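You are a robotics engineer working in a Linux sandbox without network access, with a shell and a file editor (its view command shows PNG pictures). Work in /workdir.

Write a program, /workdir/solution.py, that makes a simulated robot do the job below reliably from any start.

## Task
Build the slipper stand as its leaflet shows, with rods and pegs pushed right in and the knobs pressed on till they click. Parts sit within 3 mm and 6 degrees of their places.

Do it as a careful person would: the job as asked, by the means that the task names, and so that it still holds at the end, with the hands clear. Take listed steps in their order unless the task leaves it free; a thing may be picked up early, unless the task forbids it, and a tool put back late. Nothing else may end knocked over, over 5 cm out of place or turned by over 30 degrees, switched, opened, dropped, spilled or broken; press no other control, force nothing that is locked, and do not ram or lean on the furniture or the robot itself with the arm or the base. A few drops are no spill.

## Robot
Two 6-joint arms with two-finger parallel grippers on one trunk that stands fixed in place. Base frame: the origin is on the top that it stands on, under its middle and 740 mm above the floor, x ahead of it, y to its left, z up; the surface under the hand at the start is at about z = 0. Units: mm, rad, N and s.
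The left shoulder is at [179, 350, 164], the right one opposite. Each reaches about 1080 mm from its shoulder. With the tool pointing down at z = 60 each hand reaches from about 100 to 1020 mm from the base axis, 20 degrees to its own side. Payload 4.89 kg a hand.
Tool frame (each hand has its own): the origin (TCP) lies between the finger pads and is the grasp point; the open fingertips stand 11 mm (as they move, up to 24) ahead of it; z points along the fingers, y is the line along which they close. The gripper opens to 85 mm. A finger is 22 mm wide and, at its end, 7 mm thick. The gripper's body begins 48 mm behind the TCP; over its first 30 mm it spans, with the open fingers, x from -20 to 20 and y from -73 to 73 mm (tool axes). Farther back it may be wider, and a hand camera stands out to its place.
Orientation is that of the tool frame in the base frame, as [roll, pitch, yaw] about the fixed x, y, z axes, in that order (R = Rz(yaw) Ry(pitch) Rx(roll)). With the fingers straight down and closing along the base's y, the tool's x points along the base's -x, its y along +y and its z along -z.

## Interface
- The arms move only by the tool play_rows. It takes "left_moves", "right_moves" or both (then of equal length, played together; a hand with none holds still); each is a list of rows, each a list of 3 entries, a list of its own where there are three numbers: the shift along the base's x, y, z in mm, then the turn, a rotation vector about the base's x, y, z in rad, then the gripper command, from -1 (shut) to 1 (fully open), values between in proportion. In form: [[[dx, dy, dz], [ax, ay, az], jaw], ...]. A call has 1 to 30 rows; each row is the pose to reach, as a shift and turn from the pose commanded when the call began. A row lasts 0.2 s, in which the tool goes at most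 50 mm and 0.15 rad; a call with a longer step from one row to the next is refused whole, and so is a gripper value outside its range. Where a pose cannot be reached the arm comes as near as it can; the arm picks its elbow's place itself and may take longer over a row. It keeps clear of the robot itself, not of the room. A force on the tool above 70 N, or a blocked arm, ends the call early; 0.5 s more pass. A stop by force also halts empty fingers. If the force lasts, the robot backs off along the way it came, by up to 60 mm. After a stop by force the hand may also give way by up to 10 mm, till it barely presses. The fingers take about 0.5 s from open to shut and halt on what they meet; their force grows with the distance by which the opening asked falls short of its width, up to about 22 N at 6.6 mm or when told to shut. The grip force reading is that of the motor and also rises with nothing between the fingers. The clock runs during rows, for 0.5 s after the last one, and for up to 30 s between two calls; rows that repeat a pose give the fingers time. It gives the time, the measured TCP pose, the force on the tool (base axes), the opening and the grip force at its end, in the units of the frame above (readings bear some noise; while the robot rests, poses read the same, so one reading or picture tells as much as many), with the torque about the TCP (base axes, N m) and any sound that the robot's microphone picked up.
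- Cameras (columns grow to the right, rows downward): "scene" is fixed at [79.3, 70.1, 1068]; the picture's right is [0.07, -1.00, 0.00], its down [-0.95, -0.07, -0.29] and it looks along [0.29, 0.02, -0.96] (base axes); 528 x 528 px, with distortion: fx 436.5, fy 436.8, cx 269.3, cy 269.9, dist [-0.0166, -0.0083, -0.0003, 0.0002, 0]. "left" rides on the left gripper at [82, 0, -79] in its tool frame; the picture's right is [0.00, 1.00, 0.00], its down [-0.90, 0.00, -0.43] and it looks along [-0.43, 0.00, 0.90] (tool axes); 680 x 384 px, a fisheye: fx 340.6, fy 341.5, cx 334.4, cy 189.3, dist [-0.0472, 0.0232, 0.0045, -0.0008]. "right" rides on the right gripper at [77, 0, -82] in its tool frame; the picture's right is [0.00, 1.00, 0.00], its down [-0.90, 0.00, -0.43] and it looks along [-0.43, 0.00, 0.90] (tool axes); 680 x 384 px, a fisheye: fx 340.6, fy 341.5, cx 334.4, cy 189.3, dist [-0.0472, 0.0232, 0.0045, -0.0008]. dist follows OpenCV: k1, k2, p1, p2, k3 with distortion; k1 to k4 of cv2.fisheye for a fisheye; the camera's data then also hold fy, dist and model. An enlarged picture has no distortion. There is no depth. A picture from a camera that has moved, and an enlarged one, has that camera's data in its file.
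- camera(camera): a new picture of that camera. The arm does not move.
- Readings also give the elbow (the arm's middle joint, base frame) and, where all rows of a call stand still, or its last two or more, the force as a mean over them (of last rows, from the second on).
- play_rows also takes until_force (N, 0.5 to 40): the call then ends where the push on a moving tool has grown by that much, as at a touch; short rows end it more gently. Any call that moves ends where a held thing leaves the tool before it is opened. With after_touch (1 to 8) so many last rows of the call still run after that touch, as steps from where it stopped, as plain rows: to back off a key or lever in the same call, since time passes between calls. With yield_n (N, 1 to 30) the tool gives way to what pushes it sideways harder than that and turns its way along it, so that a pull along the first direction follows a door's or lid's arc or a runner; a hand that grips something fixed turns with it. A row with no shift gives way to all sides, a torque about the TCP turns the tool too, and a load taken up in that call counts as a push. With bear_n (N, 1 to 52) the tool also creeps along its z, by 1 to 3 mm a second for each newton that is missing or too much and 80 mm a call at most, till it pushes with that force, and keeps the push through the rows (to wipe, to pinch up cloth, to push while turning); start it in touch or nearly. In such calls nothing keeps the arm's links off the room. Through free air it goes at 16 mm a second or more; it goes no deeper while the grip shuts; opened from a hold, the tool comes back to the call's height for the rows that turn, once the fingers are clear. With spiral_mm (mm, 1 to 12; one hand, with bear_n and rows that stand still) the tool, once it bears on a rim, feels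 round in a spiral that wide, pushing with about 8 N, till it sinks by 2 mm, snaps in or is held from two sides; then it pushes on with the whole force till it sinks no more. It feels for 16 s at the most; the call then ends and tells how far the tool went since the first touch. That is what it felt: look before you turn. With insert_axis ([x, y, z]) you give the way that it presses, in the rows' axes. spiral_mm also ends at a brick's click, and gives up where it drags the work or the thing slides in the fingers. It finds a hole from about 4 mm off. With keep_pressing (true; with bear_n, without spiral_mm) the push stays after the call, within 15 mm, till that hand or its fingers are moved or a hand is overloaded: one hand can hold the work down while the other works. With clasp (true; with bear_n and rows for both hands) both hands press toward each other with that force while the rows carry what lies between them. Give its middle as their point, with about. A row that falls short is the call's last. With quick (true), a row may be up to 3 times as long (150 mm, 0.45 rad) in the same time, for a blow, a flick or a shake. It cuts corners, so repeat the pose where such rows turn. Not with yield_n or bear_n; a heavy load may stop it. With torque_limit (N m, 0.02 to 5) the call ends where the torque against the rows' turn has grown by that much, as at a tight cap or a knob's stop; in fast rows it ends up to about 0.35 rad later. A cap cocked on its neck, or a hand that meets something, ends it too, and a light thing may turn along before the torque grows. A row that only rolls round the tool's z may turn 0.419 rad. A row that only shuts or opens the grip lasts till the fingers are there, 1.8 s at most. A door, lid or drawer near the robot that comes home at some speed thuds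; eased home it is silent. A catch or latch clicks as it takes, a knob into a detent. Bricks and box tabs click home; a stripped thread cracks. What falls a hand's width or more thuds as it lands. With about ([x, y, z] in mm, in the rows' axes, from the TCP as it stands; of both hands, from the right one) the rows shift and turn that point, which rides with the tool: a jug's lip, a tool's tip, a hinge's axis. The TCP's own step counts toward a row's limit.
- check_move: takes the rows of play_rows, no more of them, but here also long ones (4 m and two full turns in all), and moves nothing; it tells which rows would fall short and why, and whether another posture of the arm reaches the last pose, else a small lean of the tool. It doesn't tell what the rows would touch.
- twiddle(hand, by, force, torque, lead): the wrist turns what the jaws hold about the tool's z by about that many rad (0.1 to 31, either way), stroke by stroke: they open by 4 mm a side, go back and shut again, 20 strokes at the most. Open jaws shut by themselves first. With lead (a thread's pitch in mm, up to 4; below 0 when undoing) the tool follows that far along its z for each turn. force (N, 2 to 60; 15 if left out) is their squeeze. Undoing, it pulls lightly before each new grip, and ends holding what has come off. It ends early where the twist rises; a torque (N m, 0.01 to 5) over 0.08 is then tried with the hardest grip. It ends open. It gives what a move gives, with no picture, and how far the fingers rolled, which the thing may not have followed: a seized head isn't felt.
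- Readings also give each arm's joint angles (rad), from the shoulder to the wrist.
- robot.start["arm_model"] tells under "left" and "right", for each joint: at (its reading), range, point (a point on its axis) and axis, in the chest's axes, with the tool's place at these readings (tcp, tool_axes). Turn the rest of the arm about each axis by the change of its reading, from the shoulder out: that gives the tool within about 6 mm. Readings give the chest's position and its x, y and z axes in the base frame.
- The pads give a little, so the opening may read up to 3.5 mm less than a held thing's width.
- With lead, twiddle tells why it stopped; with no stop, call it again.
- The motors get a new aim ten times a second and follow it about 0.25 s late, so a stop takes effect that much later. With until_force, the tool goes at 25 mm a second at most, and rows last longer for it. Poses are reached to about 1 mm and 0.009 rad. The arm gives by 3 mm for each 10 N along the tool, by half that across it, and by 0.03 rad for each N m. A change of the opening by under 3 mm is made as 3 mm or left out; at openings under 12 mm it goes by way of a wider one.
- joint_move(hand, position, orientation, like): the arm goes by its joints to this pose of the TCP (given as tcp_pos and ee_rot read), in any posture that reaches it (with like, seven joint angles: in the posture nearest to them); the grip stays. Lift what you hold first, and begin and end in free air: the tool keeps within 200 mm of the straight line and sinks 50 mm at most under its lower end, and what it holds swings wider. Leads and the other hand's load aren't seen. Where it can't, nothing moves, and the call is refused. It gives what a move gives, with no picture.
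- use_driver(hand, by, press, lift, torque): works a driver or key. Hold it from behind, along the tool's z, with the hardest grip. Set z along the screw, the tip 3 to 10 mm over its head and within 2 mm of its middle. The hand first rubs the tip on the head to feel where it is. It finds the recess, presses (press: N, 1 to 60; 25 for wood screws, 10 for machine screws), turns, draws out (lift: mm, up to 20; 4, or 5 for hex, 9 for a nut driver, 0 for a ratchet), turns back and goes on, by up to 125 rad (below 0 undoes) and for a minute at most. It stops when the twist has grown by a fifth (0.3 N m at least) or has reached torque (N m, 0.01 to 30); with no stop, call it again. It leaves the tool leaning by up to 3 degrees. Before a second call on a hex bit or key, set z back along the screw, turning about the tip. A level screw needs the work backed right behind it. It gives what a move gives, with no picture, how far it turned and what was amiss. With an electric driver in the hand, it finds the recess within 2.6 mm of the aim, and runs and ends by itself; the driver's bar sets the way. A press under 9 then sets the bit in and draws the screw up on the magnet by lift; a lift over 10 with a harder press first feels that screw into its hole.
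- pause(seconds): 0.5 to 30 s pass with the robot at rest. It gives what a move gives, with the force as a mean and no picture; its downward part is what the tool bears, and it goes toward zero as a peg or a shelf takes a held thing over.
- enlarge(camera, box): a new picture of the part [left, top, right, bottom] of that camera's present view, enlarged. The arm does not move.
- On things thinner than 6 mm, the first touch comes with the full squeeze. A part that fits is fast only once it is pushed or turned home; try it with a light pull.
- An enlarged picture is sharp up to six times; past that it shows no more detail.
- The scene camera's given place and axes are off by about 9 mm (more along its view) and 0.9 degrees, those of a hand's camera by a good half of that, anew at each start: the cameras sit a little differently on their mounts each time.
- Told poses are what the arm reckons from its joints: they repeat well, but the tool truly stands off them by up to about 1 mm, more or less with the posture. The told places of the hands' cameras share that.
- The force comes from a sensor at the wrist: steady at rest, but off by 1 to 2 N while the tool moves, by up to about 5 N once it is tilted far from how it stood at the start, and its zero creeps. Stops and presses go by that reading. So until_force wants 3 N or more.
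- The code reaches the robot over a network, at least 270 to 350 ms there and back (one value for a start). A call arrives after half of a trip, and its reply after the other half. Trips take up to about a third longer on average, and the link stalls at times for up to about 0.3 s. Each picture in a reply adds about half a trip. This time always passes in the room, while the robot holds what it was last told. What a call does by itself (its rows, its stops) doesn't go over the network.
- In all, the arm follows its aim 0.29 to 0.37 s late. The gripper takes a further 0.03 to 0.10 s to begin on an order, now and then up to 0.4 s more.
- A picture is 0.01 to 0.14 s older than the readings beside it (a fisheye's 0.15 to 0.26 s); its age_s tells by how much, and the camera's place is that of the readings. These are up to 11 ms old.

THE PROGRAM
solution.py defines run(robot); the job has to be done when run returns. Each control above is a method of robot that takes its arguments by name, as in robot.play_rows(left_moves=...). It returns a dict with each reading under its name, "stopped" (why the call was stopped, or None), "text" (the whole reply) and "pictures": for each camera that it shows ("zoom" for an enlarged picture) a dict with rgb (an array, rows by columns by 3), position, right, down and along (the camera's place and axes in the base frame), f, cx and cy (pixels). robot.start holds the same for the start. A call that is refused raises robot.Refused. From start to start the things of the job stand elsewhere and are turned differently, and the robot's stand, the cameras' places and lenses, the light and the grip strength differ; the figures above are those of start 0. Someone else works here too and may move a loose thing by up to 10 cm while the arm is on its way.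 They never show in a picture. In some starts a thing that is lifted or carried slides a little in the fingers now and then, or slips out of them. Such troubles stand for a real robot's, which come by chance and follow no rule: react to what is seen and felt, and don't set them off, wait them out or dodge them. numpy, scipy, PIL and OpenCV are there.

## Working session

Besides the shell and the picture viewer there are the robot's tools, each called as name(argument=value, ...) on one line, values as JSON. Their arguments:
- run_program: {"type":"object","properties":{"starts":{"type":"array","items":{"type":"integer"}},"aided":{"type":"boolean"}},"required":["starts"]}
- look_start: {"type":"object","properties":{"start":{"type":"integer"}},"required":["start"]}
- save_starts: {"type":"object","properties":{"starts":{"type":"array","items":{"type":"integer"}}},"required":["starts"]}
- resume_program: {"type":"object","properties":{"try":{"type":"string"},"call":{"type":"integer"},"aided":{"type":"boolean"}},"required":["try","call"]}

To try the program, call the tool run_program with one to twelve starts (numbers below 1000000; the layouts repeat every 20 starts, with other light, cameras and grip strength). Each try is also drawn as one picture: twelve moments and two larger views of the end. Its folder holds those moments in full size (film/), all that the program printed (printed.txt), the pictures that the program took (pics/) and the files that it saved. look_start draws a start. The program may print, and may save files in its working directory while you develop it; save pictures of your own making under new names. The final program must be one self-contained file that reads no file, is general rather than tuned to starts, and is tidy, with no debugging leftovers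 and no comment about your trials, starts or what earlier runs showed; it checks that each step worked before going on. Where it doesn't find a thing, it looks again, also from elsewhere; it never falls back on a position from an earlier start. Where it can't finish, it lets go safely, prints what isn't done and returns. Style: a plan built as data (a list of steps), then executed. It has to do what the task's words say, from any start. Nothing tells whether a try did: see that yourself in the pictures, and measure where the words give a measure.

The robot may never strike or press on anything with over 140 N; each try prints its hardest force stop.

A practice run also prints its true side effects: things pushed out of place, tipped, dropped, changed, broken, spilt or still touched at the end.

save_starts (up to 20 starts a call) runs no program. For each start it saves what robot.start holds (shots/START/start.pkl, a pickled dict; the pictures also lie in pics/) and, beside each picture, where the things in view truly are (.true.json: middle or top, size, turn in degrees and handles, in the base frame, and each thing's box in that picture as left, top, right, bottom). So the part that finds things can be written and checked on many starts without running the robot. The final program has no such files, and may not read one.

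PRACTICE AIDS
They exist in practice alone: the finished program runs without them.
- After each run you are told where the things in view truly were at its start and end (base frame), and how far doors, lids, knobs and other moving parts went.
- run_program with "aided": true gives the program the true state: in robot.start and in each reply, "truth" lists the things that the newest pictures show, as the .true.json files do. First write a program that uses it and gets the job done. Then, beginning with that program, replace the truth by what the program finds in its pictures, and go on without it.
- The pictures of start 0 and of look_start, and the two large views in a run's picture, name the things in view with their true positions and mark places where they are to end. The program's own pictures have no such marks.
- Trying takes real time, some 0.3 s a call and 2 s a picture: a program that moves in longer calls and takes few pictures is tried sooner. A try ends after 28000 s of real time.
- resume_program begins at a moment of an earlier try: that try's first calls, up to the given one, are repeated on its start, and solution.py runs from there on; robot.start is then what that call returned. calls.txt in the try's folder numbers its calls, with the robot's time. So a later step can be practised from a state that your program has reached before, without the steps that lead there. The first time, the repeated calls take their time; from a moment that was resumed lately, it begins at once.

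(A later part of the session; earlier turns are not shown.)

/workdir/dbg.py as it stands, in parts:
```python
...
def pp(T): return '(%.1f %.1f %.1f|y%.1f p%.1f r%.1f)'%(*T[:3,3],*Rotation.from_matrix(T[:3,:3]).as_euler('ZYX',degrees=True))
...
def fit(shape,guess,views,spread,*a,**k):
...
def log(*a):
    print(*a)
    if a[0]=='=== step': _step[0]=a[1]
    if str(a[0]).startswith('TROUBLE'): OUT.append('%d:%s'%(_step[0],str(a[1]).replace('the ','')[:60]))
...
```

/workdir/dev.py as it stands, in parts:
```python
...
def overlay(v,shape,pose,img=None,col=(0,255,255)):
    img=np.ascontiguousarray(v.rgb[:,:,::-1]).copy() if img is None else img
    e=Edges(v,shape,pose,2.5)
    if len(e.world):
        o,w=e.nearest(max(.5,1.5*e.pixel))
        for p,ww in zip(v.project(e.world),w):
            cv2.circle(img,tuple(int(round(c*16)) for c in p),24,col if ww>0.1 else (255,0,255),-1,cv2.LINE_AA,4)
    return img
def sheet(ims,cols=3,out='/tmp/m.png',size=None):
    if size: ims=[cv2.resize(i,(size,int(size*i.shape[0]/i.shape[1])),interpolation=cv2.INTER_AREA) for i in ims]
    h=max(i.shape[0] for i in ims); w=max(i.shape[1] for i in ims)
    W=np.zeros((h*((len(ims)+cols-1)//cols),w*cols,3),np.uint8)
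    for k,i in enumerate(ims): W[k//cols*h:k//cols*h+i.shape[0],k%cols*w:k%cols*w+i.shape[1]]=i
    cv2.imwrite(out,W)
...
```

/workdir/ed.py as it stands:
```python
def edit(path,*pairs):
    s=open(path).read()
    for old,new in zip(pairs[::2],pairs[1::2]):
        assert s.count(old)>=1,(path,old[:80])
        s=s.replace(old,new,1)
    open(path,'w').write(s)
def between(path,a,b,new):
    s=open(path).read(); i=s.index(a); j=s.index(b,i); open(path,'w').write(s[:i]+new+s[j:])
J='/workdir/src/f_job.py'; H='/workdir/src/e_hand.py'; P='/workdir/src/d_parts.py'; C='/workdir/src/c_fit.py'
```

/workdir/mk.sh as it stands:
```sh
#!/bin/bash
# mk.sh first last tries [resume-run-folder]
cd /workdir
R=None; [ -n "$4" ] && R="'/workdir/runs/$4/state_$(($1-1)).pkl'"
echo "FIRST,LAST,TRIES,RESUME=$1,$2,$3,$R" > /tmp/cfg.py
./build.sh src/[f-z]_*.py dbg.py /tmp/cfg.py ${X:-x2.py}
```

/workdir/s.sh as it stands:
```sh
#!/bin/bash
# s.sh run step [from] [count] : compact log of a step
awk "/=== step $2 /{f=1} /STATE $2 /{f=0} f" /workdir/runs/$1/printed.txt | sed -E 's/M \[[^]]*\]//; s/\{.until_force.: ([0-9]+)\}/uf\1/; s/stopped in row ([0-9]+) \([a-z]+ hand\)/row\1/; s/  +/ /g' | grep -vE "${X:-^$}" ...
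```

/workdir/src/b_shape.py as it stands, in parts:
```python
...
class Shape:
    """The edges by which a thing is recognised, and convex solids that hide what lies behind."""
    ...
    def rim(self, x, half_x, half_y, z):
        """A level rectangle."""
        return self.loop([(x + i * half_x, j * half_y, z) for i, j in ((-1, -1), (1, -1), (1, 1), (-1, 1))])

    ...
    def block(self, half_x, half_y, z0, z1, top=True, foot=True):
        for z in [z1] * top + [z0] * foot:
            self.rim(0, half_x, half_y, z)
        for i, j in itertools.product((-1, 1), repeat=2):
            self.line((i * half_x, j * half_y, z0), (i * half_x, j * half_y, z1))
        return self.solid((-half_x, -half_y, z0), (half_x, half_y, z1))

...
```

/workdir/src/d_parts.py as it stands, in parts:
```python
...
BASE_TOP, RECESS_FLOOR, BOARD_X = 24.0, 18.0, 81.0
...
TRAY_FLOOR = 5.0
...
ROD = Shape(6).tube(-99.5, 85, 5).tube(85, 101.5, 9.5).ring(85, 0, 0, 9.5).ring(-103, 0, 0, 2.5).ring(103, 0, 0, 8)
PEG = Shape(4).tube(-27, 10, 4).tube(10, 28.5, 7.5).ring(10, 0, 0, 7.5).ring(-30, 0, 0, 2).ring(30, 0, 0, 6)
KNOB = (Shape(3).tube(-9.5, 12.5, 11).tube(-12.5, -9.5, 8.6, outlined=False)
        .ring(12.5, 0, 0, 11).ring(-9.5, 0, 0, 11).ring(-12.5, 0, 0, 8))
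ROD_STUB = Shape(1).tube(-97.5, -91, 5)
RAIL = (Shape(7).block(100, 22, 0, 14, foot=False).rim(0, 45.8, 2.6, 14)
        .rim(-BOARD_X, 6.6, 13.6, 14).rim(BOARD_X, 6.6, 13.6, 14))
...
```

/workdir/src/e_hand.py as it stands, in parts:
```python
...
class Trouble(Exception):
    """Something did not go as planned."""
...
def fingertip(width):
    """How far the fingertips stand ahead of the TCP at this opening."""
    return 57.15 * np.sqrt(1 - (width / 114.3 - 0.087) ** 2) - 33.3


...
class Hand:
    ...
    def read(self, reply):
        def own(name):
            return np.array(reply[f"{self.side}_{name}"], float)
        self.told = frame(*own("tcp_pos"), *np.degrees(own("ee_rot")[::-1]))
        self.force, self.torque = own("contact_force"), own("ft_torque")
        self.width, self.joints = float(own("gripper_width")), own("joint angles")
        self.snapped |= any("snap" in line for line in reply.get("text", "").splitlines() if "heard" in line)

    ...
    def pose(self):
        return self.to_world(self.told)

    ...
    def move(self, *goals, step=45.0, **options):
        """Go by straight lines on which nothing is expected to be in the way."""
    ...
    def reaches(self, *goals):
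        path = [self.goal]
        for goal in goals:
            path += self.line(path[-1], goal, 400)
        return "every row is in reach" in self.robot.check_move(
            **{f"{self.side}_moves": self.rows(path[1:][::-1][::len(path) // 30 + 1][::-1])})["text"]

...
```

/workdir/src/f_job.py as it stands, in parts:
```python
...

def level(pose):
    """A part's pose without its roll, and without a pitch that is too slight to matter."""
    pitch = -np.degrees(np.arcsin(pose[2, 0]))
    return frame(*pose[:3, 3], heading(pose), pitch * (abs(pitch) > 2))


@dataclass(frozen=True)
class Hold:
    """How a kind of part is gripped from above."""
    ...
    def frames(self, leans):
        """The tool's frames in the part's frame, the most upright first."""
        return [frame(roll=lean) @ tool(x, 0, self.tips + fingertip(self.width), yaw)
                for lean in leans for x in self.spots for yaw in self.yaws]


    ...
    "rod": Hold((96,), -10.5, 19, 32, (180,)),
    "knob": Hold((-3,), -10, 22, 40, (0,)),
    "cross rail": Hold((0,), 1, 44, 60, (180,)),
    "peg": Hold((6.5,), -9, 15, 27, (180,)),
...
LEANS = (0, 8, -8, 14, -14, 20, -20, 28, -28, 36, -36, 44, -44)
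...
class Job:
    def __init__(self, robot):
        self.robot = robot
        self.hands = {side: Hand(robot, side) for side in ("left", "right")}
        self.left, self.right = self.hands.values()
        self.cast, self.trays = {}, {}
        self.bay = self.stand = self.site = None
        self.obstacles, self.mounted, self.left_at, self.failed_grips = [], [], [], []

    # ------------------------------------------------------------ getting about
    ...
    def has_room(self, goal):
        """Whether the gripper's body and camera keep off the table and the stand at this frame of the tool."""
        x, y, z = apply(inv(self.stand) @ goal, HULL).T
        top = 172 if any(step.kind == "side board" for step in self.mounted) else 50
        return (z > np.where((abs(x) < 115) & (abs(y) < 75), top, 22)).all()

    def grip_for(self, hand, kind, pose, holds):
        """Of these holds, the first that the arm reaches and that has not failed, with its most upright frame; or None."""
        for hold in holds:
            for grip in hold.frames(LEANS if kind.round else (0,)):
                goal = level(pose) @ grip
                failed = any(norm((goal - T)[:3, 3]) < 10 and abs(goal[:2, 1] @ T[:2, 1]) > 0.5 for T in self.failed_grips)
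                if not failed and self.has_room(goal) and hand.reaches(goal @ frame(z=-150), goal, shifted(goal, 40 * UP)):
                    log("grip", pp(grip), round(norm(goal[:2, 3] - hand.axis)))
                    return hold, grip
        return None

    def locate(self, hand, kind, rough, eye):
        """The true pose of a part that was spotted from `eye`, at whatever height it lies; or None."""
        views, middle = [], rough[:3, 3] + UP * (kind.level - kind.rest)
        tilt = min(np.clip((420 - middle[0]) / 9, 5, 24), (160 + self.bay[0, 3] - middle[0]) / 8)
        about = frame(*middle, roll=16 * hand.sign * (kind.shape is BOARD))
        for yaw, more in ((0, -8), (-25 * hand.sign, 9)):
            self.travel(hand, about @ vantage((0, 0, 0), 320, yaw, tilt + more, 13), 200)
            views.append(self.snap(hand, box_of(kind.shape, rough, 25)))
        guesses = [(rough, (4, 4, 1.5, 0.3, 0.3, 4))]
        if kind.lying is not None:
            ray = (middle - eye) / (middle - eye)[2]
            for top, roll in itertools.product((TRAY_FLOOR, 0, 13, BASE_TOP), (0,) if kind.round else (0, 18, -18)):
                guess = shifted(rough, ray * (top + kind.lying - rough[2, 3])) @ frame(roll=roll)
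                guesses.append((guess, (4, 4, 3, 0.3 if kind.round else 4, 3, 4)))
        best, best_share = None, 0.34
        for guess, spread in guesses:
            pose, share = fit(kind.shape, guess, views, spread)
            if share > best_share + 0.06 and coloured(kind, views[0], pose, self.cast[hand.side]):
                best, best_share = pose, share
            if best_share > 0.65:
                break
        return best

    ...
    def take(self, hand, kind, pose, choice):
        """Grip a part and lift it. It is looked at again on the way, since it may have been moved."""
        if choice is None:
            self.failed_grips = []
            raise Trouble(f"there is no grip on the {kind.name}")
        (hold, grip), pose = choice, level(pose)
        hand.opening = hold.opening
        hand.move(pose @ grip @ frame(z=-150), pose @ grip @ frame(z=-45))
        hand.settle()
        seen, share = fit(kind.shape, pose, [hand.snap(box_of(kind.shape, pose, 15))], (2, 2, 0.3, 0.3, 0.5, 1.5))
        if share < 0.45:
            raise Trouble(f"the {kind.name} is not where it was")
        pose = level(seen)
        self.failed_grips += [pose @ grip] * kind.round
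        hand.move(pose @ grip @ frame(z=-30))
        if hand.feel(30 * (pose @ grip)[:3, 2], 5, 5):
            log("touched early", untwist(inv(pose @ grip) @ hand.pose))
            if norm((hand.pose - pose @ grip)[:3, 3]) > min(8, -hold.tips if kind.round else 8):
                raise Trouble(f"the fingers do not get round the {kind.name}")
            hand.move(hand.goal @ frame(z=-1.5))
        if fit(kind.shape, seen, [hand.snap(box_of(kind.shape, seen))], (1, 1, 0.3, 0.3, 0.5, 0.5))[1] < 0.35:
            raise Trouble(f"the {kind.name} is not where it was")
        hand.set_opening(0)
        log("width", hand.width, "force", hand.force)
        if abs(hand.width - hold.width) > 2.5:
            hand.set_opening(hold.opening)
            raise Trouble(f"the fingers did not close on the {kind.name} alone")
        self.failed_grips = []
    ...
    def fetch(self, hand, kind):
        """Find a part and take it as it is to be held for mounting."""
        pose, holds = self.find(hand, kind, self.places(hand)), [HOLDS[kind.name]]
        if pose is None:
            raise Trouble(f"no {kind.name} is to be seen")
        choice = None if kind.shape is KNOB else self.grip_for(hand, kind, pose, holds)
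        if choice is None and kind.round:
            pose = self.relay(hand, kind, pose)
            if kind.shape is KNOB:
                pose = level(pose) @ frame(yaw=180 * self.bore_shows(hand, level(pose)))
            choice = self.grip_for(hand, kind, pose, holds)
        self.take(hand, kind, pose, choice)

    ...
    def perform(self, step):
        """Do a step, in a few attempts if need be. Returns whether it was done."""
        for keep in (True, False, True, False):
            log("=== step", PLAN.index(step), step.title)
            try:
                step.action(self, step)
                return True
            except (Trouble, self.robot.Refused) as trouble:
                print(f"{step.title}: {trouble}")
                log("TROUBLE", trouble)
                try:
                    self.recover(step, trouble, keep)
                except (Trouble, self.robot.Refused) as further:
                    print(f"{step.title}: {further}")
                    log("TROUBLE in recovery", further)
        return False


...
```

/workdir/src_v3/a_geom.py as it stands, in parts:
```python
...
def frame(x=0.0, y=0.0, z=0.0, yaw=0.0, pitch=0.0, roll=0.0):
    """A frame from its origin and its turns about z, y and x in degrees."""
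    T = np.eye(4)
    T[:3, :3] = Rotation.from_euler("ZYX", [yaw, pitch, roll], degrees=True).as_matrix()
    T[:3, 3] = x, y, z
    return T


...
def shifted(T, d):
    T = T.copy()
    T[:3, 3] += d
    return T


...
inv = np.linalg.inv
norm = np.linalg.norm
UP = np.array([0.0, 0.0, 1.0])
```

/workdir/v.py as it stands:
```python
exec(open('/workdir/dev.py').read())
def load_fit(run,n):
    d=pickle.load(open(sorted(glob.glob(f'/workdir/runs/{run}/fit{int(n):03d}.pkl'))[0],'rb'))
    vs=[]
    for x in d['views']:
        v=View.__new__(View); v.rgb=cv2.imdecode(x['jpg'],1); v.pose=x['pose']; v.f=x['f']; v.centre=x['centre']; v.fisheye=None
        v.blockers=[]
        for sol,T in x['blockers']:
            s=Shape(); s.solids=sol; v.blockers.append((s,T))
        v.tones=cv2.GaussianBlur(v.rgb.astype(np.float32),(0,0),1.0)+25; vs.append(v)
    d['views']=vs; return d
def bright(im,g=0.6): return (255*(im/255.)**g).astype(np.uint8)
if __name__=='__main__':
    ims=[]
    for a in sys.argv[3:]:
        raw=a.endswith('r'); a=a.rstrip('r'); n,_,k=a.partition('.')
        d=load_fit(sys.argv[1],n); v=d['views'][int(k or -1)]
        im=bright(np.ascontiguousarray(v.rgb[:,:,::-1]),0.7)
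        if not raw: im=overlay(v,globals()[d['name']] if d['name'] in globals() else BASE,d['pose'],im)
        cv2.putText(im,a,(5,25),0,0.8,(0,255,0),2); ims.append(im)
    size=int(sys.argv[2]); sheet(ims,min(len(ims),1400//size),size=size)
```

run_program(starts=[14,17,18,19,0,2])

```text
start 14: the program ran to its end; ended at 897 s after 544 calls; force stops 1, the hardest at 70 N; side effects: none; picture: runs/034_start14/film.png
truly, at the start (base frame, mm): slipper stand base middle [186.0, -14.0, 12.0], turned -102.0 degrees; heel plate middle [313.0, 254.0, 20.0], turned -90.0 degrees; cross rail middle [319.0, -295.0, 19.0], turned 90.0 degrees; slipper sign middle [361.0, -256.0, 22.0], turned -90.0 degrees; side board middle [307.0, 427.0, 86.0], turned -90.0 degrees; brass rod middle [180.0, -318.0, 22.0], turned 0.0 degrees; locking peg middle [188.0, 234.0, 22.0], turned -179.0 degrees; side board middle [307.0, 366.0, 86.0], turned -90.0 degrees; brass rod middle [225.0, -318.0, 22.0], turned 0.0 degrees; locking peg middle [361.0, -396.0, 22.0], turned -172.0 degrees; rod knob middle [188.0, 397.0, 22.0], turned 0.0 degrees; rod knob middle [188.0, 327.0, 22.0], turned 0.0 degrees; slipper stand leaflet middle [495.0, 0.0, 133.0], turned -90.0 degrees; rod tray middle [273.0, -316.0, 10.0], turned -90.0 degrees
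truly, at the end (base frame, mm): slipper stand base middle [283.0, 3.0, 12.0], turned -90.0 degrees; heel plate middle [282.0, 2.0, 33.0], turned -90.0 degrees; cross rail middle [319.0, -294.0, 19.0], turned 90.0 degrees; slipper sign middle [361.0, -256.0, 22.0], turned -90.0 degrees; side board middle [282.0, 83.0, 88.0], turned -90.0 degrees; brass rod middle [336.0, -1.0, 115.0], turned -180.0 degrees; locking peg middle [188.0, 235.0, 22.0], turned 180.0 degrees; side board middle [283.0, -79.0, 88.0], turned -90.0 degrees; brass rod middle [229.0, -1.0, 115.0], turned 180.0 degrees; locking peg middle [360.0, -395.0, 22.0], turned 180.0 degrees; rod knob middle [229.0, 101.0, 115.0], turned 180.0 degrees; rod knob middle [336.0, 102.0, 115.0], turned -180.0 degrees; rod tray middle [273.0, -316.0, 10.0], turned -90.0 degrees; board tray middle [272.0, 315.0, 11.0], turned -90.0 degrees; slipper stand leaflet middle [495.0, 0.0, 133.0], turned -90.0 degrees
                                                                                                                                                                                                                                                                                                                                                                                                                                                                                                                                                                                                                                                                                                                                                                                                                                                                                                                                                                                                                                                                                                                                                                                                                                                                                                                                                                                                                                                                           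                                                                                                                                                                                                                                                                                                                                                                                                                                                                                                                                                                                                                                                                                                                                                                                                                                                                                                                                                       
['9:cross rail is not where it was', '9:cross rail is not where it was', '9:fingers do not get round cross rail', '9:cross rail is not where it was', 'GAVE UP']

start 17: the program ran to its end; ended at 1038 s after 569 calls; force stops 0; side effects: none; picture: runs/034_start17/film.png
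truly, at the start (base frame, mm): slipper stand base middle [272.0, -2.0, 12.0], turned 12.0 degrees; heel plate middle [409.0, 257.0, 20.0], turned -86.0 degrees; cross rail middle [427.0, -313.0, 20.0], turned -86.0 degrees; slipper sign middle [493.0, -248.0, 22.0], turned -86.0 degrees; side board middle [391.0, 428.0, 86.0], turned -86.0 degrees; brass rod middle [317.0, -323.0, 22.0], turned 4.0 degrees; locking peg middle [285.0, 228.0, 22.0], turned -175.0 degrees; side board middle [396.0, 369.0, 86.0], turned -86.0 degrees; brass rod middle [362.0, -320.0, 22.0], turned 4.0 degrees; locking peg middle [503.0, -388.0, 22.0], turned -168.0 degrees; rod knob middle [275.0, 391.0, 22.0], turned 4.0 degrees; rod knob middle [280.0, 321.0, 22.0], turned 4.0 degrees; slipper stand leaflet middle [608.0, 16.0, 133.0], turned -86.0 degrees; rod tray middle [409.0, -314.0, 10.0], turned -86.0 degrees; board tray middle [364.0, 314.0, 11.0], turned -86.0 degrees
truly, at the end (base frame, mm): slipper stand base middle [407.0, 4.0, 12.0], turned -88.0 degrees; heel plate middle [408.0, 5.0, 33.0], turned -88.0 degrees; cross rail middle [407.0, 4.0, 141.0], turned -88.0 degrees; slipper sign middle [407.0, 5.0, 155.0], turned -87.0 degrees; side board middle [404.0, 85.0, 88.0], turned -88.0 degrees; brass rod middle [353.0, -1.0, 115.0], turned 2.0 degrees; locking peg middle [403.0, 94.0, 152.0], turned -177.0 degrees; side board middle [411.0, -77.0, 88.0], turned -88.0 degrees; brass rod middle [461.0, 3.0, 115.0], turned -178.0 degrees; locking peg middle [410.0, -86.0, 152.0], turned -176.0 degrees; rod knob middle [349.0, 101.0, 115.0], turned -178.0 degrees; rod knob middle [457.0, 106.0, 115.0], turned -178.0 degrees; board tray middle [364.0, 314.0, 11.0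], turned -86.0 degrees; rod tray middle [409.0, -314.0, 10.0], turned -86.0 degrees
                                                                                                                                                                                                                                                                                                                                                                                                                                                                                                                                                                                                                                                                                                                                                                                                                                                                                                                                                                                                                                                                                                                                                                                                                                                                                                                                                                                                                                                                                                                                                                                                                                                                                                                                                                                                                                                                                                                                                                                                                                                                                                                                                                                                                                                                                                                                                                                                           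                                                                                                                                                                                     
[]

start 18: the program ran to its end; ended at 997 s after 561 calls; force stops 0; side effects: none; picture: runs/034_start18/film.png
truly, at the start (base frame, mm): slipper stand base middle [305.0, 118.0, 12.0], turned -118.0 degrees; heel plate middle [438.0, 373.0, 20.0], turned -89.0 degrees; cross rail middle [432.0, -155.0, 20.0], turned -85.0 degrees; slipper sign middle [496.0, -136.0, 22.0], turned -89.0 degrees; side board middle [429.0, 545.0, 86.0], turned -89.0 degrees; brass rod middle [317.0, -202.0, 22.0], turned 1.0 degrees; locking peg middle [313.0, 351.0, 22.0], turned -178.0 degrees; side board middle [430.0, 485.0, 86.0], turned -89.0 degrees; brass rod middle [362.0, -201.0, 22.0], turned 1.0 degrees; locking peg middle [499.0, -276.0, 22.0], turned -171.0 degrees; rod knob middle [311.0, 513.0, 22.0], turned 1.0 degrees; rod knob middle [312.0, 443.0, 22.0], turned 2.0 degrees; slipper stand leaflet middle [625.0, 122.0, 133.0], turned -89.0 degrees; rod tray middle [409.0, -198.0, 10.0], turned -89.0 degrees; board tray middle [396.0, 432.0, 11.0], turned -89.0 degrees
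truly, at the end (base frame, mm): slipper stand base middle [406.0, 113.0, 12.0], turned -88.0 degrees; heel plate middle [407.0, 113.0, 33.0], turned -88.0 degrees; cross rail middle [407.0, 113.0, 141.0], turned -88.0 degrees; slipper sign middle [408.0, 113.0, 155.0], turned -89.0 degrees; side board middle [404.0, 194.0, 88.0], turned -88.0 degrees; brass rod middle [353.0, 108.0, 115.0], turned 2.0 degrees; locking peg middle [405.0, 203.0, 152.0], turned -179.0 degrees; side board middle [409.0, 32.0, 88.0], turned -88.0 degrees; brass rod middle [461.0, 112.0, 115.0], turned 1.0 degrees; locking peg middle [410.0, 23.0, 152.0], turned -178.0 degrees; rod knob middle [350.0, 211.0, 115.0], turned 2.0 degrees; rod knob middle [458.0, 215.0, 115.0], turned 1.0 degrees; board tray middle [396.0, 432.0, 11.0], turned -89.0 degrees; rod tray middle [410.0, -198.0, 10.0], turned -89.0 degrees
                                                                                                                                                                                                                                                                                                                                                                                                                                                                                                                                                                                                                                                                                                                                                                                                                                                                                                                                                                                                                                                                                                                                                                                                                                                                                                                                                                                                                                                                                                                                                    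                                                                                                                                                                                                                                                                                                                                                                                                                                                                                                                                                                                                                                                                                                                                                                                                                                                                                                                                                                                                                                            
[]

start 19: the program ran to its end; ended at 994 s after 593 calls; force stops 0; side effects: none; picture: runs/034_start19/film.png
truly, at the start (base frame, mm): slipper stand base middle [278.0, 151.0, 12.0], turned 149.0 degrees; heel plate middle [370.0, 377.0, 20.0], turned -91.0 degrees; cross rail middle [334.0, -192.0, 20.0], turned -91.0 degrees; slipper sign middle [405.0, -134.0, 22.0], turned -91.0 degrees; side board middle [369.0, 549.0, 86.0], turned -91.0 degrees; brass rod middle [223.0, -192.0, 22.0], turned -1.0 degrees; side board middle [367.0, 489.0, 86.0], turned -91.0 degrees; brass rod middle [268.0, -193.0, 22.0], turned -1.0 degrees; locking peg middle [402.0, -274.0, 22.0], turned -173.0 degrees; rod knob middle [249.0, 523.0, 22.0], turned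 -1.0 degrees; rod knob middle [247.0, 453.0, 22.0], turned -1.0 degrees; board tray middle [331.0, 438.0, 11.0], turned -91.0 degrees; slipper stand leaflet middle [545.0, 118.0, 133.0], turned -91.0 degrees; rod tray middle [316.0, -192.0, 10.0], turned -91.0 degrees
truly, at the end (base frame, mm): slipper stand base middle [330.0, 121.0, 12.0], turned -91.0 degrees; heel plate middle [330.0, 121.0, 33.0], turned -91.0 degrees; cross rail middle [330.0, 120.0, 141.0], turned -91.0 degrees; slipper sign middle [330.0, 121.0, 155.0], turned -91.0 degrees; side board middle [332.0, 202.0, 88.0], turned -91.0 degrees; brass rod middle [385.0, 117.0, 115.0], turned -1.0 degrees; locking peg middle [332.0, 210.0, 152.0], turned -1.0 degrees; side board middle [329.0, 40.0, 88.0], turned -91.0 degrees; brass rod middle [276.0, 119.0, 115.0], turned -1.0 degrees; locking peg middle [329.0, 30.0, 152.0], turned -1.0 degrees; rod knob middle [277.0, 222.0, 115.0], turned 179.0 degrees; rod knob middle [386.0, 220.0, 115.0], turned 179.0 degrees; board tray middle [331.0, 438.0, 11.0], turned -91.0 degrees; rod tray middle [316.0, -192.0, 10.0], turned -91.0 degrees; slipper stand leaflet middle [545.0, 118.0, 133.0], turned -91.0 degrees
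                                                                                                                                                                                                                                                                                                                                                                                                                                                                                                                                                                                                                                                                                                                                                                                                                                                                                                                                                                                                                                                                                                                                                                                                                                                                                                                                                                                                                                                                                                                                                                                                                                                                                                                                                                                                                                                                                                                                                                                                                                                                                                                                                                                                                                                                                                                                                                                                                                                                                                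                                                                                                
[]

start 0: the program ran to its end; ended at 1017 s after 550 calls; force stops 0; side effects: none; picture: runs/034_start0/film.png
truly, at the start (base frame, mm): slipper stand base middle [355.0, 124.0, 12.0], turned -25.0 degrees; heel plate middle [436.0, 367.0, 20.0], turned -93.0 degrees; cross rail middle [388.0, -201.0, 20.0], turned -93.0 degrees; slipper sign middle [460.0, -145.0, 22.0], turned -93.0 degrees; side board middle [439.0, 539.0, 86.0], turned -93.0 degrees; brass rod middle [277.0, -199.0, 22.0], turned -3.0 degrees; locking peg middle [310.0, 353.0, 22.0], turned 178.0 degrees; side board middle [436.0, 479.0, 86.0], turned -93.0 degrees; brass rod middle [322.0, -201.0, 22.0], turned -3.0 degrees; locking peg middle [454.0, -285.0, 22.0], turned -174.0 degrees; rod knob middle [319.0, 515.0, 22.0], turned -2.0 degrees; rod knob middle [316.0, 445.0, 22.0], turned -2.0 degrees; slipper stand leaflet middle [606.0, 104.0, 133.0], turned -93.0 degrees; board tray middle [399.0, 429.0, 11.0], turned -93.0 degrees; rod tray middle [369.0, -201.0, 10.0], turned -93.0 degrees
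truly, at the end (base frame, mm): slipper stand base middle [391.0, 110.0, 12.0], turned -94.0 degrees; heel plate middle [391.0, 109.0, 33.0], turned -94.0 degrees; cross rail middle [391.0, 110.0, 141.0], turned -94.0 degrees; slipper sign middle [391.0, 110.0, 155.0], turned -94.0 degrees; side board middle [396.0, 191.0, 88.0], turned -94.0 degrees; brass rod middle [444.0, 104.0, 115.0], turned -4.0 degrees; locking peg middle [396.0, 200.0, 152.0], turned 177.0 degrees; side board middle [385.0, 29.0, 88.0], turned -94.0 degrees; brass rod middle [337.0, 111.0, 115.0], turned -4.0 degrees; locking peg middle [385.0, 20.0, 152.0], turned 178.0 degrees; rod knob middle [344.0, 213.0, 115.0], turned -4.0 degrees; rod knob middle [451.0, 206.0, 115.0], turned -4.0 degrees; board tray middle [399.0, 429.0, 11.0], turned -93.0 degrees; rod tray middle [369.0, -201.0, 10.0], turned -93.0 degrees
                                                                                                                                                                                                                                                                                                                                                                                                                                                                                                                                                                                                                                                                                                                                                                                                                                                                                                                                                                                                                                                                                                                                                                                                                                                                                                                                                                                                                                                                                                                                                  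                                                                                                                                                                                                                                                                                                                                                                                                                                                                                                                                                                                                                                                                                                                                                                                                                                                                                                                                                                                                                                              
[]

start 2: the program ran to its end; ended at 1021 s after 564 calls; force stops 0; side effects: none; picture: runs/034_start2/film.png
truly, at the start (base frame, mm): slipper stand base middle [200.0, 41.0, 12.0], turned 100.0 degrees; heel plate middle [459.0, 282.0, 20.0], turned -97.0 degrees; cross rail middle [371.0, -282.0, 20.0], turned -97.0 degrees; slipper sign middle [448.0, -230.0, 22.0], turned -97.0 degrees; side board middle [473.0, 453.0, 86.0], turned -97.0 degrees; brass rod middle [261.0, -272.0, 22.0], turned -7.0 degrees; locking peg middle [332.0, 276.0, 22.0], turned 174.0 degrees; side board middle [466.0, 393.0, 86.0], turned -97.0 degrees; brass rod middle [306.0, -277.0, 22.0], turned -7.0 degrees; locking peg middle [432.0, -370.0, 22.0], turned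 -178.0 degrees; rod knob middle [352.0, 438.0, 22.0], turned -6.0 degrees; rod knob middle [344.0, 368.0, 22.0], turned -6.0 degrees; slipper stand leaflet middle [610.0, 8.0, 133.0], turned -97.0 degrees; rod tray middle [353.0, -280.0, 10.0], turned -97.0 degrees; board tray middle [426.0, 346.0, 11.0], turned -97.0 degrees
truly, at the end (base frame, mm): slipper stand base middle [381.0, 36.0, 12.0], turned -87.0 degrees; heel plate middle [381.0, 37.0, 33.0], turned -87.0 degrees; cross rail middle [380.0, 36.0, 141.0], turned -88.0 degrees; slipper sign middle [380.0, 36.0, 155.0], turned -88.0 degrees; side board middle [378.0, 117.0, 88.0], turned -88.0 degrees; brass rod middle [435.0, 36.0, 115.0], turned 2.0 degrees; locking peg middle [378.0, 126.0, 152.0], turned -178.0 degrees; side board middle [384.0, -45.0, 88.0], turned -87.0 degrees; brass rod middle [328.0, 31.0, 115.0], turned 2.0 degrees; locking peg middle [384.0, -54.0, 152.0], turned 1.0 degrees; rod knob middle [323.0, 134.0, 115.0], turned -178.0 degrees; rod knob middle [431.0, 139.0, 115.0], turned 2.0 degrees; board tray middle [426.0, 346.0, 11.0], turned -97.0 degrees; rod tray middle [353.0, -280.0, 10.0], turned -97.0 degrees
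                                                                                                                                                                                                                                                                                                                                                                                                                                                                                                                                                                                                                                                                                                                                                                                                                                                                                                                                                                                                                                                                                                                                                                                                                                                                                                                                                                                                                                                                                                                                                                                                                                                                                                                                                                                                                                                                                                                                                                                                                                                                                                                                                                                                                                                                                                                                                                                                                                                                                                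                                                                                                
[]
```

```bash
cd /workdir && grep -m1 -B3 "hardest at" runs/034_start14/printed.txt | cut -c1-250; X='zzz' W=130 ./s.sh 034_start14 9 1 100 | sed 's/stops so far.*//' | grep -vE "^ #" | head -50; grep "^slid" runs/034_start2/printed.txt | tail -4 | cut -c1-150
```

```text
   #359 l n1  [291.8, 266.2, 58.8] F [0.2, -0.8, 0.8] M [0.13, 0.07, 0.04] w 40.0 
   #360 l n6 {'until_force': 5} [292.5, 265.9, 28.7] F [-0.5, -0.9, 0.4] M [0.14, -0.06, 0.03] w 40.0 
   fit150 KNOB (292.1 260.0 15.1|y-89.8 p-0.1 r0.0) 0.93
   #362 l n3  [292.4, 265.9, 29.0] F [-0.2, -0.4, -0.1] M [0.07, 0.02, 0.03] w 21.1 stops so far: 1, the hardest at 70 N / stopped in row 1 (left hand): the force on the tool passed its limit at 70 N (the readings are from after the stop); the comman
=== step 9 cross rail
found cross rail [(0.85, '(320.0 -296.0 13.0|y89.8 p0.0 r0.0)')]
 fit181 RAIL (320.9 -295.3 11.8|y-90.0 p-0.0 r-0.0) 0.15
 fit182 RAIL (319.1 -295.3 10.5|y-90.0 p-0.2 r-7.3) 0.37
 fit183 RAIL (322.5 -295.3 8.4|y-89.8 p-0.6 r8.9) 0.09
 fit184 RAIL (317.9 -295.3 12.7|y-89.8 p0.4 r-19.4) 0.28
 fit185 RAIL (320.3 -295.1 8.0|y-90.0 p-0.5 r-1.7) 0.38
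 fit186 RAIL (322.3 -295.3 7.2|y-89.9 p-1.5 r6.0) 0.27
 fit187 RAIL (318.0 -295.3 12.4|y-89.9 p0.2 r-19.2) 0.27
 fit188 RAIL (318.8 -295.3 11.3|y-90.0 p-0.2 r-9.4) 0.40
 fit189 RAIL (323.5 -295.2 11.7|y-90.0 p0.3 r9.1) 0.32
 fit190 RAIL (317.5 -295.4 14.1|y-89.8 p0.7 r-19.8) 0.43
 fit191 RAIL (318.4 -295.4 12.9|y-90.0 p0.6 r-11.2) 0.41
 fit192 RAIL (322.5 -295.7 14.9|y-89.5 p2.1 r7.5) 0.24
 fit193 RAIL (317.5 -295.3 14.6|y-89.8 p0.8 r-20.0) 0.43
grip (0.0 0.0 22.3|y-0.0 p0.0 r180.0) 286
 fit194 RAIL (318.7 -295.5 14.0|y-90.5 p-0.1 r0.0) 0.40
cross rail: the cross rail is not where it was
TROUBLE the cross rail is not where it was
=== step 9 cross rail
found cross rail [(0.85, '(320.0 -296.0 13.0|y89.8 p0.0 r0.0)')]
 fit195 RAIL (320.7 -295.5 13.0|y-90.2 p-0.1 r-0.1) 0.25
 fit196 RAIL (319.0 -295.3 10.4|y-90.2 p-0.9 r-6.8) 0.37
 fit197 RAIL (321.9 -295.2 7.8|y-90.3 p-1.7 r6.2) 0.21
 fit198 RAIL (317.6 -295.4 12.9|y-89.9 p0.1 r-19.5) 0.64
 fit199 RAIL (319.4 -295.3 9.5|y-90.1 p-0.9 r-5.2) 0.33
 fit200 RAIL (323.2 -295.4 9.4|y-89.6 p-0.4 r12.8) 0.12
 fit201 RAIL (317.7 -295.4 12.8|y-89.9 p0.2 r-19.5) 0.59
 fit202 RAIL (318.3 -295.4 11.8|y-90.0 p0.1 r-12.6) 0.50
 fit203 RAIL (323.5 -295.4 10.4|y-89.9 p0.0 r8.6) 0.26
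 fit204 RAIL (317.5 -295.4 13.5|y-89.9 p0.2 r-19.8) 0.61
 fit205 RAIL (318.3 -295.4 12.7|y-89.9 p0.2 r-12.7) 0.41
 fit206 RAIL (325.8 -296.1 17.0|y-90.5 p6.5 r14.6) 0.27
 fit207 RAIL (317.4 -295.4 13.9|y-89.9 p0.3 r-20.0) 0.60
grip (0.0 0.0 22.3|y-0.0 p0.0 r180.0) 286
 fit208 RAIL (318.6 -295.4 12.8|y-90.1 p-0.1 r-0.0) 0.41
cross rail: the cross rail is not where it was
TROUBLE the cross rail is not where it was
=== step 9 cross rail
found cross rail [(0.85, '(320.0 -296.0 13.0|y89.8 p0.0 r0.0)')]
 fit209 RAIL (320.5 -295.5 13.3|y-90.0 p0.1 r-0.0) 0.20
 fit210 RAIL (318.6 -295.6 10.7|y-89.8 p0.6 r-9.2) 0.33
 fit211 RAIL (323.4 -295.6 9.2|y-90.2 p-0.6 r10.2) 0.11
 fit212 RAIL (317.6 -295.4 12.4|y-89.9 p-0.1 r-19.4) 0.70
grip (0.0 0.0 22.3|y-0.0 p0.0 r180.0) 286
 fit213 RAIL (318.9 -295.3 12.1|y-89.9 p-0.1 r-0.0) 0.54
touched early [ 0.37 0.04 -16.5 0. -0. 0. ]
cross rail: the fingers do not get round the cross rail
TROUBLE the fingers do not get round the cross rail
=== step 9 cross rail
slid (355.9 39.7 0.0|y-97.7 p0.0 r0.0) for (356.3 39.9 0.0|y-97.5 p0.0 r0.0) held (96.3 -6.0 42.2|y109.1 p-0.6 r-180.0)
slid (371.7 35.8 0.0|y-80.3 p0.0 r0.0) for (400.9 34.0 0.0|y-97.5 p0.0 r0.0) held (96.9 -5.8 42.2|y91.9 p-0.6 r-180.0)
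slid (376.7 36.4 0.0|y-84.3 p0.0 r0.0) for (400.9 34.0 0.0|y-97.5 p0.0 r0.0) held (96.7 -6.3 42.4|y80.5 p-0.3 r-179.7)
slid (380.2 36.3 0.0|y-87.2 p0.0 r0.0) for (400.9 34.0 0.0|y-97.5 p0.0 r0.0) held (96.8 -4.8 42.3|y72.3 p0.2 r-179.6)
```

```bash
cd /workdir && python - <<'E'
import json,glob
for s in (1,5,14,18):
    for f in glob.glob(f'shots/{s}/**/*.true.json',recursive=True):
        t=[x for x in json.load(open(f))['things'] if x['name']=='cross rail']
        if t: print(s,t[0]['centre'],t[0]['tilt'],t[0]['yaw']); break
import sys
sys.argv=['x']; exec(open('v.py').read().split("if __name__")[0])
R2=(Shape(7).block(100, 22, 0, 14).rim(0, 45.8, 2.6, 14).rim(-BOARD_X, 6.6, 13.6, 14).rim(BOARD_X, 6.6, 13.6, 14))
for first in (181,195,209):
  for R in (RAIL,R2):
    out=[]
    for n in range(first,first+4):
        d=load_fit('034_start14',n); p,s=fit(R,d['guess'],d['views'],d['spread'])
        out.append('z%.1f r%.1f %.2f'%(p[2,3],Rotation.from_matrix(p[:3,:3]).as_euler('ZYX',degrees=True)[2],s))
    print(first,out)
d=load_fit('034_start14',184); p,s=fit(R2,d['guess'],d['views'],d['spread'])
sheet([overlay(v,R2,p,bright(np.ascontiguousarray(v.rgb[:,:,::-1]),0.6))[170:510] for v in d['views']],2)
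E
```

```text
1 [424.0, -205.0, 19.0] 1 -72.0
5 [340.0, -333.0, 19.0] 1 -92.0
14 [319.0, -295.0, 19.0] 20 90.0
18 [432.0, -155.0, 20.0] 0 -85.0
181 ['z13.0 r-0.0 0.21', 'z10.2 r-6.3 0.43', 'z8.8 r7.4 0.19', 'z13.3 r-19.8 0.45']
181 ['z12.3 r-0.4 0.28', 'z9.8 r-2.6 0.46', 'z8.0 r7.6 0.31', 'z13.3 r-19.9 0.43']
195 ['z12.0 r-0.0 0.21', 'z9.0 r-5.3 0.42', 'z8.5 r6.4 0.24', 'z13.1 r-19.9 0.65']
195 ['z12.3 r0.1 0.44', 'z9.1 r-2.8 0.45', 'z6.8 r7.6 0.25', 'z12.9 r-19.8 0.64']
209 ['z12.8 r-0.1 0.22', 'z10.7 r-9.8 0.38', 'z9.9 r11.6 0.16', 'z12.4 r-19.4 0.69']
209 ['z12.1 r0.0 0.31', 'z7.5 r-2.8 0.44', 'z9.8 r10.6 0.16', 'z12.2 r-19.1 0.73']
```

View /tmp/m.png

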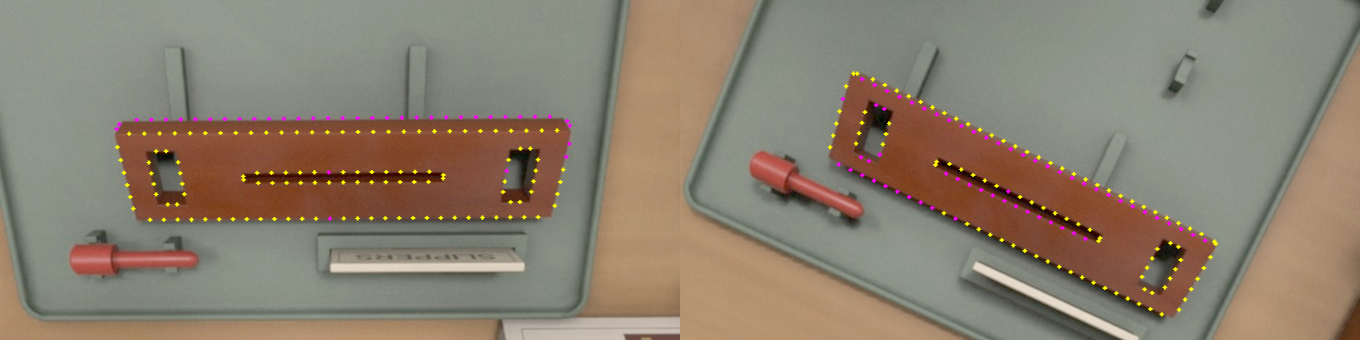

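```bash
cd /workdir && python - <<'E'
import sys
sys.argv=['x']; exec(open('v.py').read().split("if __name__")[0])
R2=(Shape(7).block(100, 22, 0, 14).rim(0, 45.8, 2.6, 14).rim(-BOARD_X, 6.6, 13.6, 14).rim(BOARD_X, 6.6, 13.6, 14))
def go(run,ns,S):
    out=[]
    for n in ns:
        d=load_fit(run,n); p,s=fit(S,d['guess'],d['views'],d['spread'])
        s2=min(fit(S,p,[v],(1,1,0.3,0.3,1,0.5),nearby=True)[1] for v in d['views'])
        out.append('z%.1f r%.0f %.2f>%.2f'%(p[2,3],Rotation.from_matrix(p[:3,:3]).as_euler('ZYX',degrees=True)[2],s,s2))
    print(run,out)
for R in (RAIL,R2):
    go('034_start14',range(181,188),R); go('034_start14',range(195,199),R)
go('029_start5',range(213,218),PEG); go('029_start5',range(229,234),PEG); go('033_start5',(53,54),PEG); go('032_start14',range(95,100),ROD)
E
```

```text
034_start14 ['z13.0 r-0 0.21>0.35', 'z10.2 r-6 0.43>0.45', 'z8.8 r7 0.19>0.33', 'z13.3 r-20 0.45>0.70', 'z9.4 r-4 0.40>0.41', 'z10.7 r10 0.28>0.33', 'z12.7 r-20 0.34>0.70']
034_start14 ['z12.0 r-0 0.21>0.24', 'z9.0 r-5 0.42>0.48', 'z8.5 r6 0.24>0.44', 'z13.1 r-20 0.65>0.73']
034_start14 ['z12.3 r-0 0.28>0.40', 'z9.8 r-3 0.46>0.48', 'z8.0 r8 0.31>0.34', 'z13.3 r-20 0.43>0.73', 'z9.3 r-3 0.46>0.46', 'z6.9 r7 0.25>0.36', 'z12.6 r-20 0.25>0.73']
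034_start14 ['z12.3 r0 0.44>0.47', 'z9.1 r-3 0.45>0.46', 'z6.8 r8 0.25>0.41', 'z12.9 r-20 0.64>0.76']
029_start5 ['z19.0 r0 0.54>0.54', 'z13.4 r0 0.47>0.46', 'z11.3 r-0 0.40>0.43', 'z14.4 r0 0.57>0.54', 'z18.2 r0 0.55>0.50']
029_start5 ['z19.2 r0 0.40>0.47', 'z12.8 r0 0.43>0.45', 'z11.7 r0 0.47>0.48', 'z13.9 r0 0.35>0.42', 'z17.3 r0 0.32>0.47']
033_start5 ['z19.2 r0 0.28>0.38', 'z10.8 r-0 0.75>0.79']
032_start14 ['z22.9 r0 0.63>0.72', 'z21.3 r-0 0.51>0.63', 'z20.2 r0 0.24>0.70', 'z22.9 r-0 0.62>0.70', 'z23.2 r-0 0.64>0.64']
```

```bash
cd /workdir && python - <<'E'
from ed import *
between(J,'def level(pose):','@dataclass','''def level(pose):
    """A part's pose without a pitch or a roll that is too slight to matter."""
    yaw, pitch, roll = Rotation.from_matrix(pose[:3, :3]).as_euler("ZYX", degrees=True)
    return frame(*pose[:3, 3], yaw, pitch * (abs(pitch) > 2), roll * (abs(roll) > 4))


''')
edit(J,'''            for top, roll in itertools.product((TRAY_FLOOR, 0, 13, BASE_TOP), (0,) if kind.round else (0, 18, -18)):
                guess = shifted(rough, ray * (top + kind.lying - rough[2, 3])) @ frame(roll=roll)
''','''            slant = frame(pitch=800 / np.ptp(kind.shape.corners[:, 0])) if kind.round else frame(roll=18)
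            for turn, top in itertools.product((frame(), slant, inv(slant)), (TRAY_FLOOR, 0, 13, BASE_TOP)):
                guess = shifted(rough, ray * (top + kind.lying - rough[2, 3])) @ turn
''',
'''            pose, share = fit(kind.shape, guess, views, spread)
            if share > best_share''','''            pose, _ = fit(kind.shape, guess, views, spread)
            share = min(fit(kind.shape, pose, [view], (1, 1, 0.3, 0.3, 1, 0.5), nearby=True)[1] for view in views)
            if share > best_share''',
'best, best_share = None, 0.34','best, best_share = None, 0.38',
'''            hand.move(hand.goal @ frame(z=-1.5))''','''            hand.move(hand.goal @ frame(z=fingertip(hold.opening) - fingertip(hold.width) - 1.5))''',
'"knob": Hold((-3,), -10, 22, 40, (0,))','"knob": Hold((-3,), -8.5, 22, 36, (0,))',
'"cross rail": Hold((0,), 1, 44, 60, (180,))','"cross rail": Hold((0,), 1, 44, 58, (180,))',
'''            self.failed_grips = []
            raise Trouble(f"there is no grip''','''            raise Trouble(f"there is no grip''',
'self.failed_grips += [pose @ grip] * kind.round','self.failed_grips.append(pose @ grip)',
'''        """Of these holds, the first that the arm reaches and that has not failed, with its most upright frame; or None."""
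        for hold in holds:
            for grip in hold.frames(LEANS if kind.round else (0,)):
                goal = level(pose) @ grip
                failed = any(norm((goal - T)[:3, 3]) < 10 and abs(goal[:2, 1] @ T[:2, 1]) > 0.5 for T in self.failed_grips)
                if not failed and self.has_room(goal) and hand.reaches(goal @ frame(z=-150), goal, shifted(goal, 40 * UP)):
                    log("grip", pp(grip), round(norm(goal[:2, 3] - hand.axis)))
                    return hold, grip
        return None
''','''        """Of these holds, one that the arm reaches, with its most upright frame; or None. What has failed comes last."""
        def failures(choice):
            goal = pose @ choice[1]
            return sum(norm((goal - T)[:3, 3]) < 12 and abs(goal[:2, 1] @ T[:2, 1]) > 0.5 for T in self.failed_grips)

        choices = [(hold, grip) for hold in holds for grip in hold.frames(LEANS if kind.round else (0,))]
        for hold, grip in sorted(choices, key=failures):
            goal = level(pose) @ grip
            if self.has_room(goal) and hand.reaches(goal @ frame(z=-150), goal, shifted(goal, 40 * UP)):
                log("grip", pp(grip), round(norm(goal[:2, 3] - hand.axis)))
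                return hold, grip
        return None
''',
'''        choice = None if kind.shape is KNOB else self.grip_for(hand, kind, pose, holds)
''','''        awkward = kind.shape is KNOB or (kind.round and len(self.failed_grips) > 1)
        choice = None if awkward else self.grip_for(hand, kind, pose, holds)
''',
'Hold((0,), 1, 44, 58','Hold((0, 36, -36), 1, 44, 58',
'for keep in (True, False, True, False):','for keep in (True, False) * 3:')
edit(P,'block(100, 22, 0, 14, foot=False)','block(100, 22, 0, 14, foot=False)')
E
grep STATE runs/034_start14/printed.txt | tail -1; ./mk.sh 9 14 3 034_start14
```

```text
STATE 8 after call 485
```

```bash
cd /workdir; ls; wc -l src/*.py solution.py; cat mk.sh build.sh x2.py g.sh s.sh
```

```text
build.sh
cal0.pkl
dbg.py
dev.py
ed.py
g.sh
lib0.py
mk.sh
mont.py
pics
refit.py
runs
s.sh
shots
solution.py
src
src_v1
src_v2
src_v3
start0
t1.py
t10.py
t11.py
t12.py
t13.py
t2.py
t3.py
t4.py
t5.py
t6.py
t7.py
t8.py
t9.py
v.py
x1.py
x2.py
x3.py
x4.py
x_survey.py
    58 src/a_geom.py
    82 src/b_shape.py
   149 src/c_fit.py
   161 src/d_parts.py
   210 src/e_hand.py
   854 src/f_job.py
  1575 solution.py
  3089 total
#!/bin/bash
# mk.sh first last tries [resume-run-folder]
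cd /workdir
R=None; [ -n "$4" ] && R="'/workdir/runs/$4/state_$(($1-1)).pkl'"
echo "FIRST,LAST,TRIES,RESUME=$1,$2,$3,$R" > /tmp/cfg.py
./build.sh src/[f-z]_*.py dbg.py /tmp/cfg.py ${X:-x2.py}
#!/bin/bash
# usage: build.sh extra.py...  -> solution.py = src/[a-e]* + extras
cd /workdir; cat src/[a-e]_*.py "$@" > solution.py
def run(robot):
    import traceback
    job=Job(Spy(robot)) if not RESUME else load_state(Spy(robot),RESUME)
    try:
        for i,step in enumerate(PLAN):
            if i<FIRST or i>LAST: continue
            if not job.perform(step): OUT.append('GAVE UP'); break
            save_state(job,str(i))
    except Exception: print(traceback.format_exc()[-900:]); OUT.append('CRASH')
    print(' '*3000); print(OUT)
#!/bin/bash
# g.sh run [extra pattern]
grep -E "TROUBLE|===|bear_n|TOUCH|heard|STATE|Error|^[a-z]${2:+|$2}" /workdir/runs/$1*/printed.txt | grep -vE '^(found|width|cal|label|pivot|slid)' | cut -c1-${W:-200}
#!/bin/bash
# s.sh run step [from] [count] : compact log of a step
awk "/=== step $2 /{f=1} /STATE $2 /{f=0} f" /workdir/runs/$1/printed.txt | sed -E 's/M \[[^]]*\]//; s/\{.until_force.: ([0-9]+)\}/uf\1/; s/stopped in row ([0-9]+) \([a-z]+ hand\)/row\1/; s/  +/ /g' | grep -vE "${X:-^$}" | cut -c1-${W:-150} | tail -n +${3:-1} | head -${4:-40}
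```

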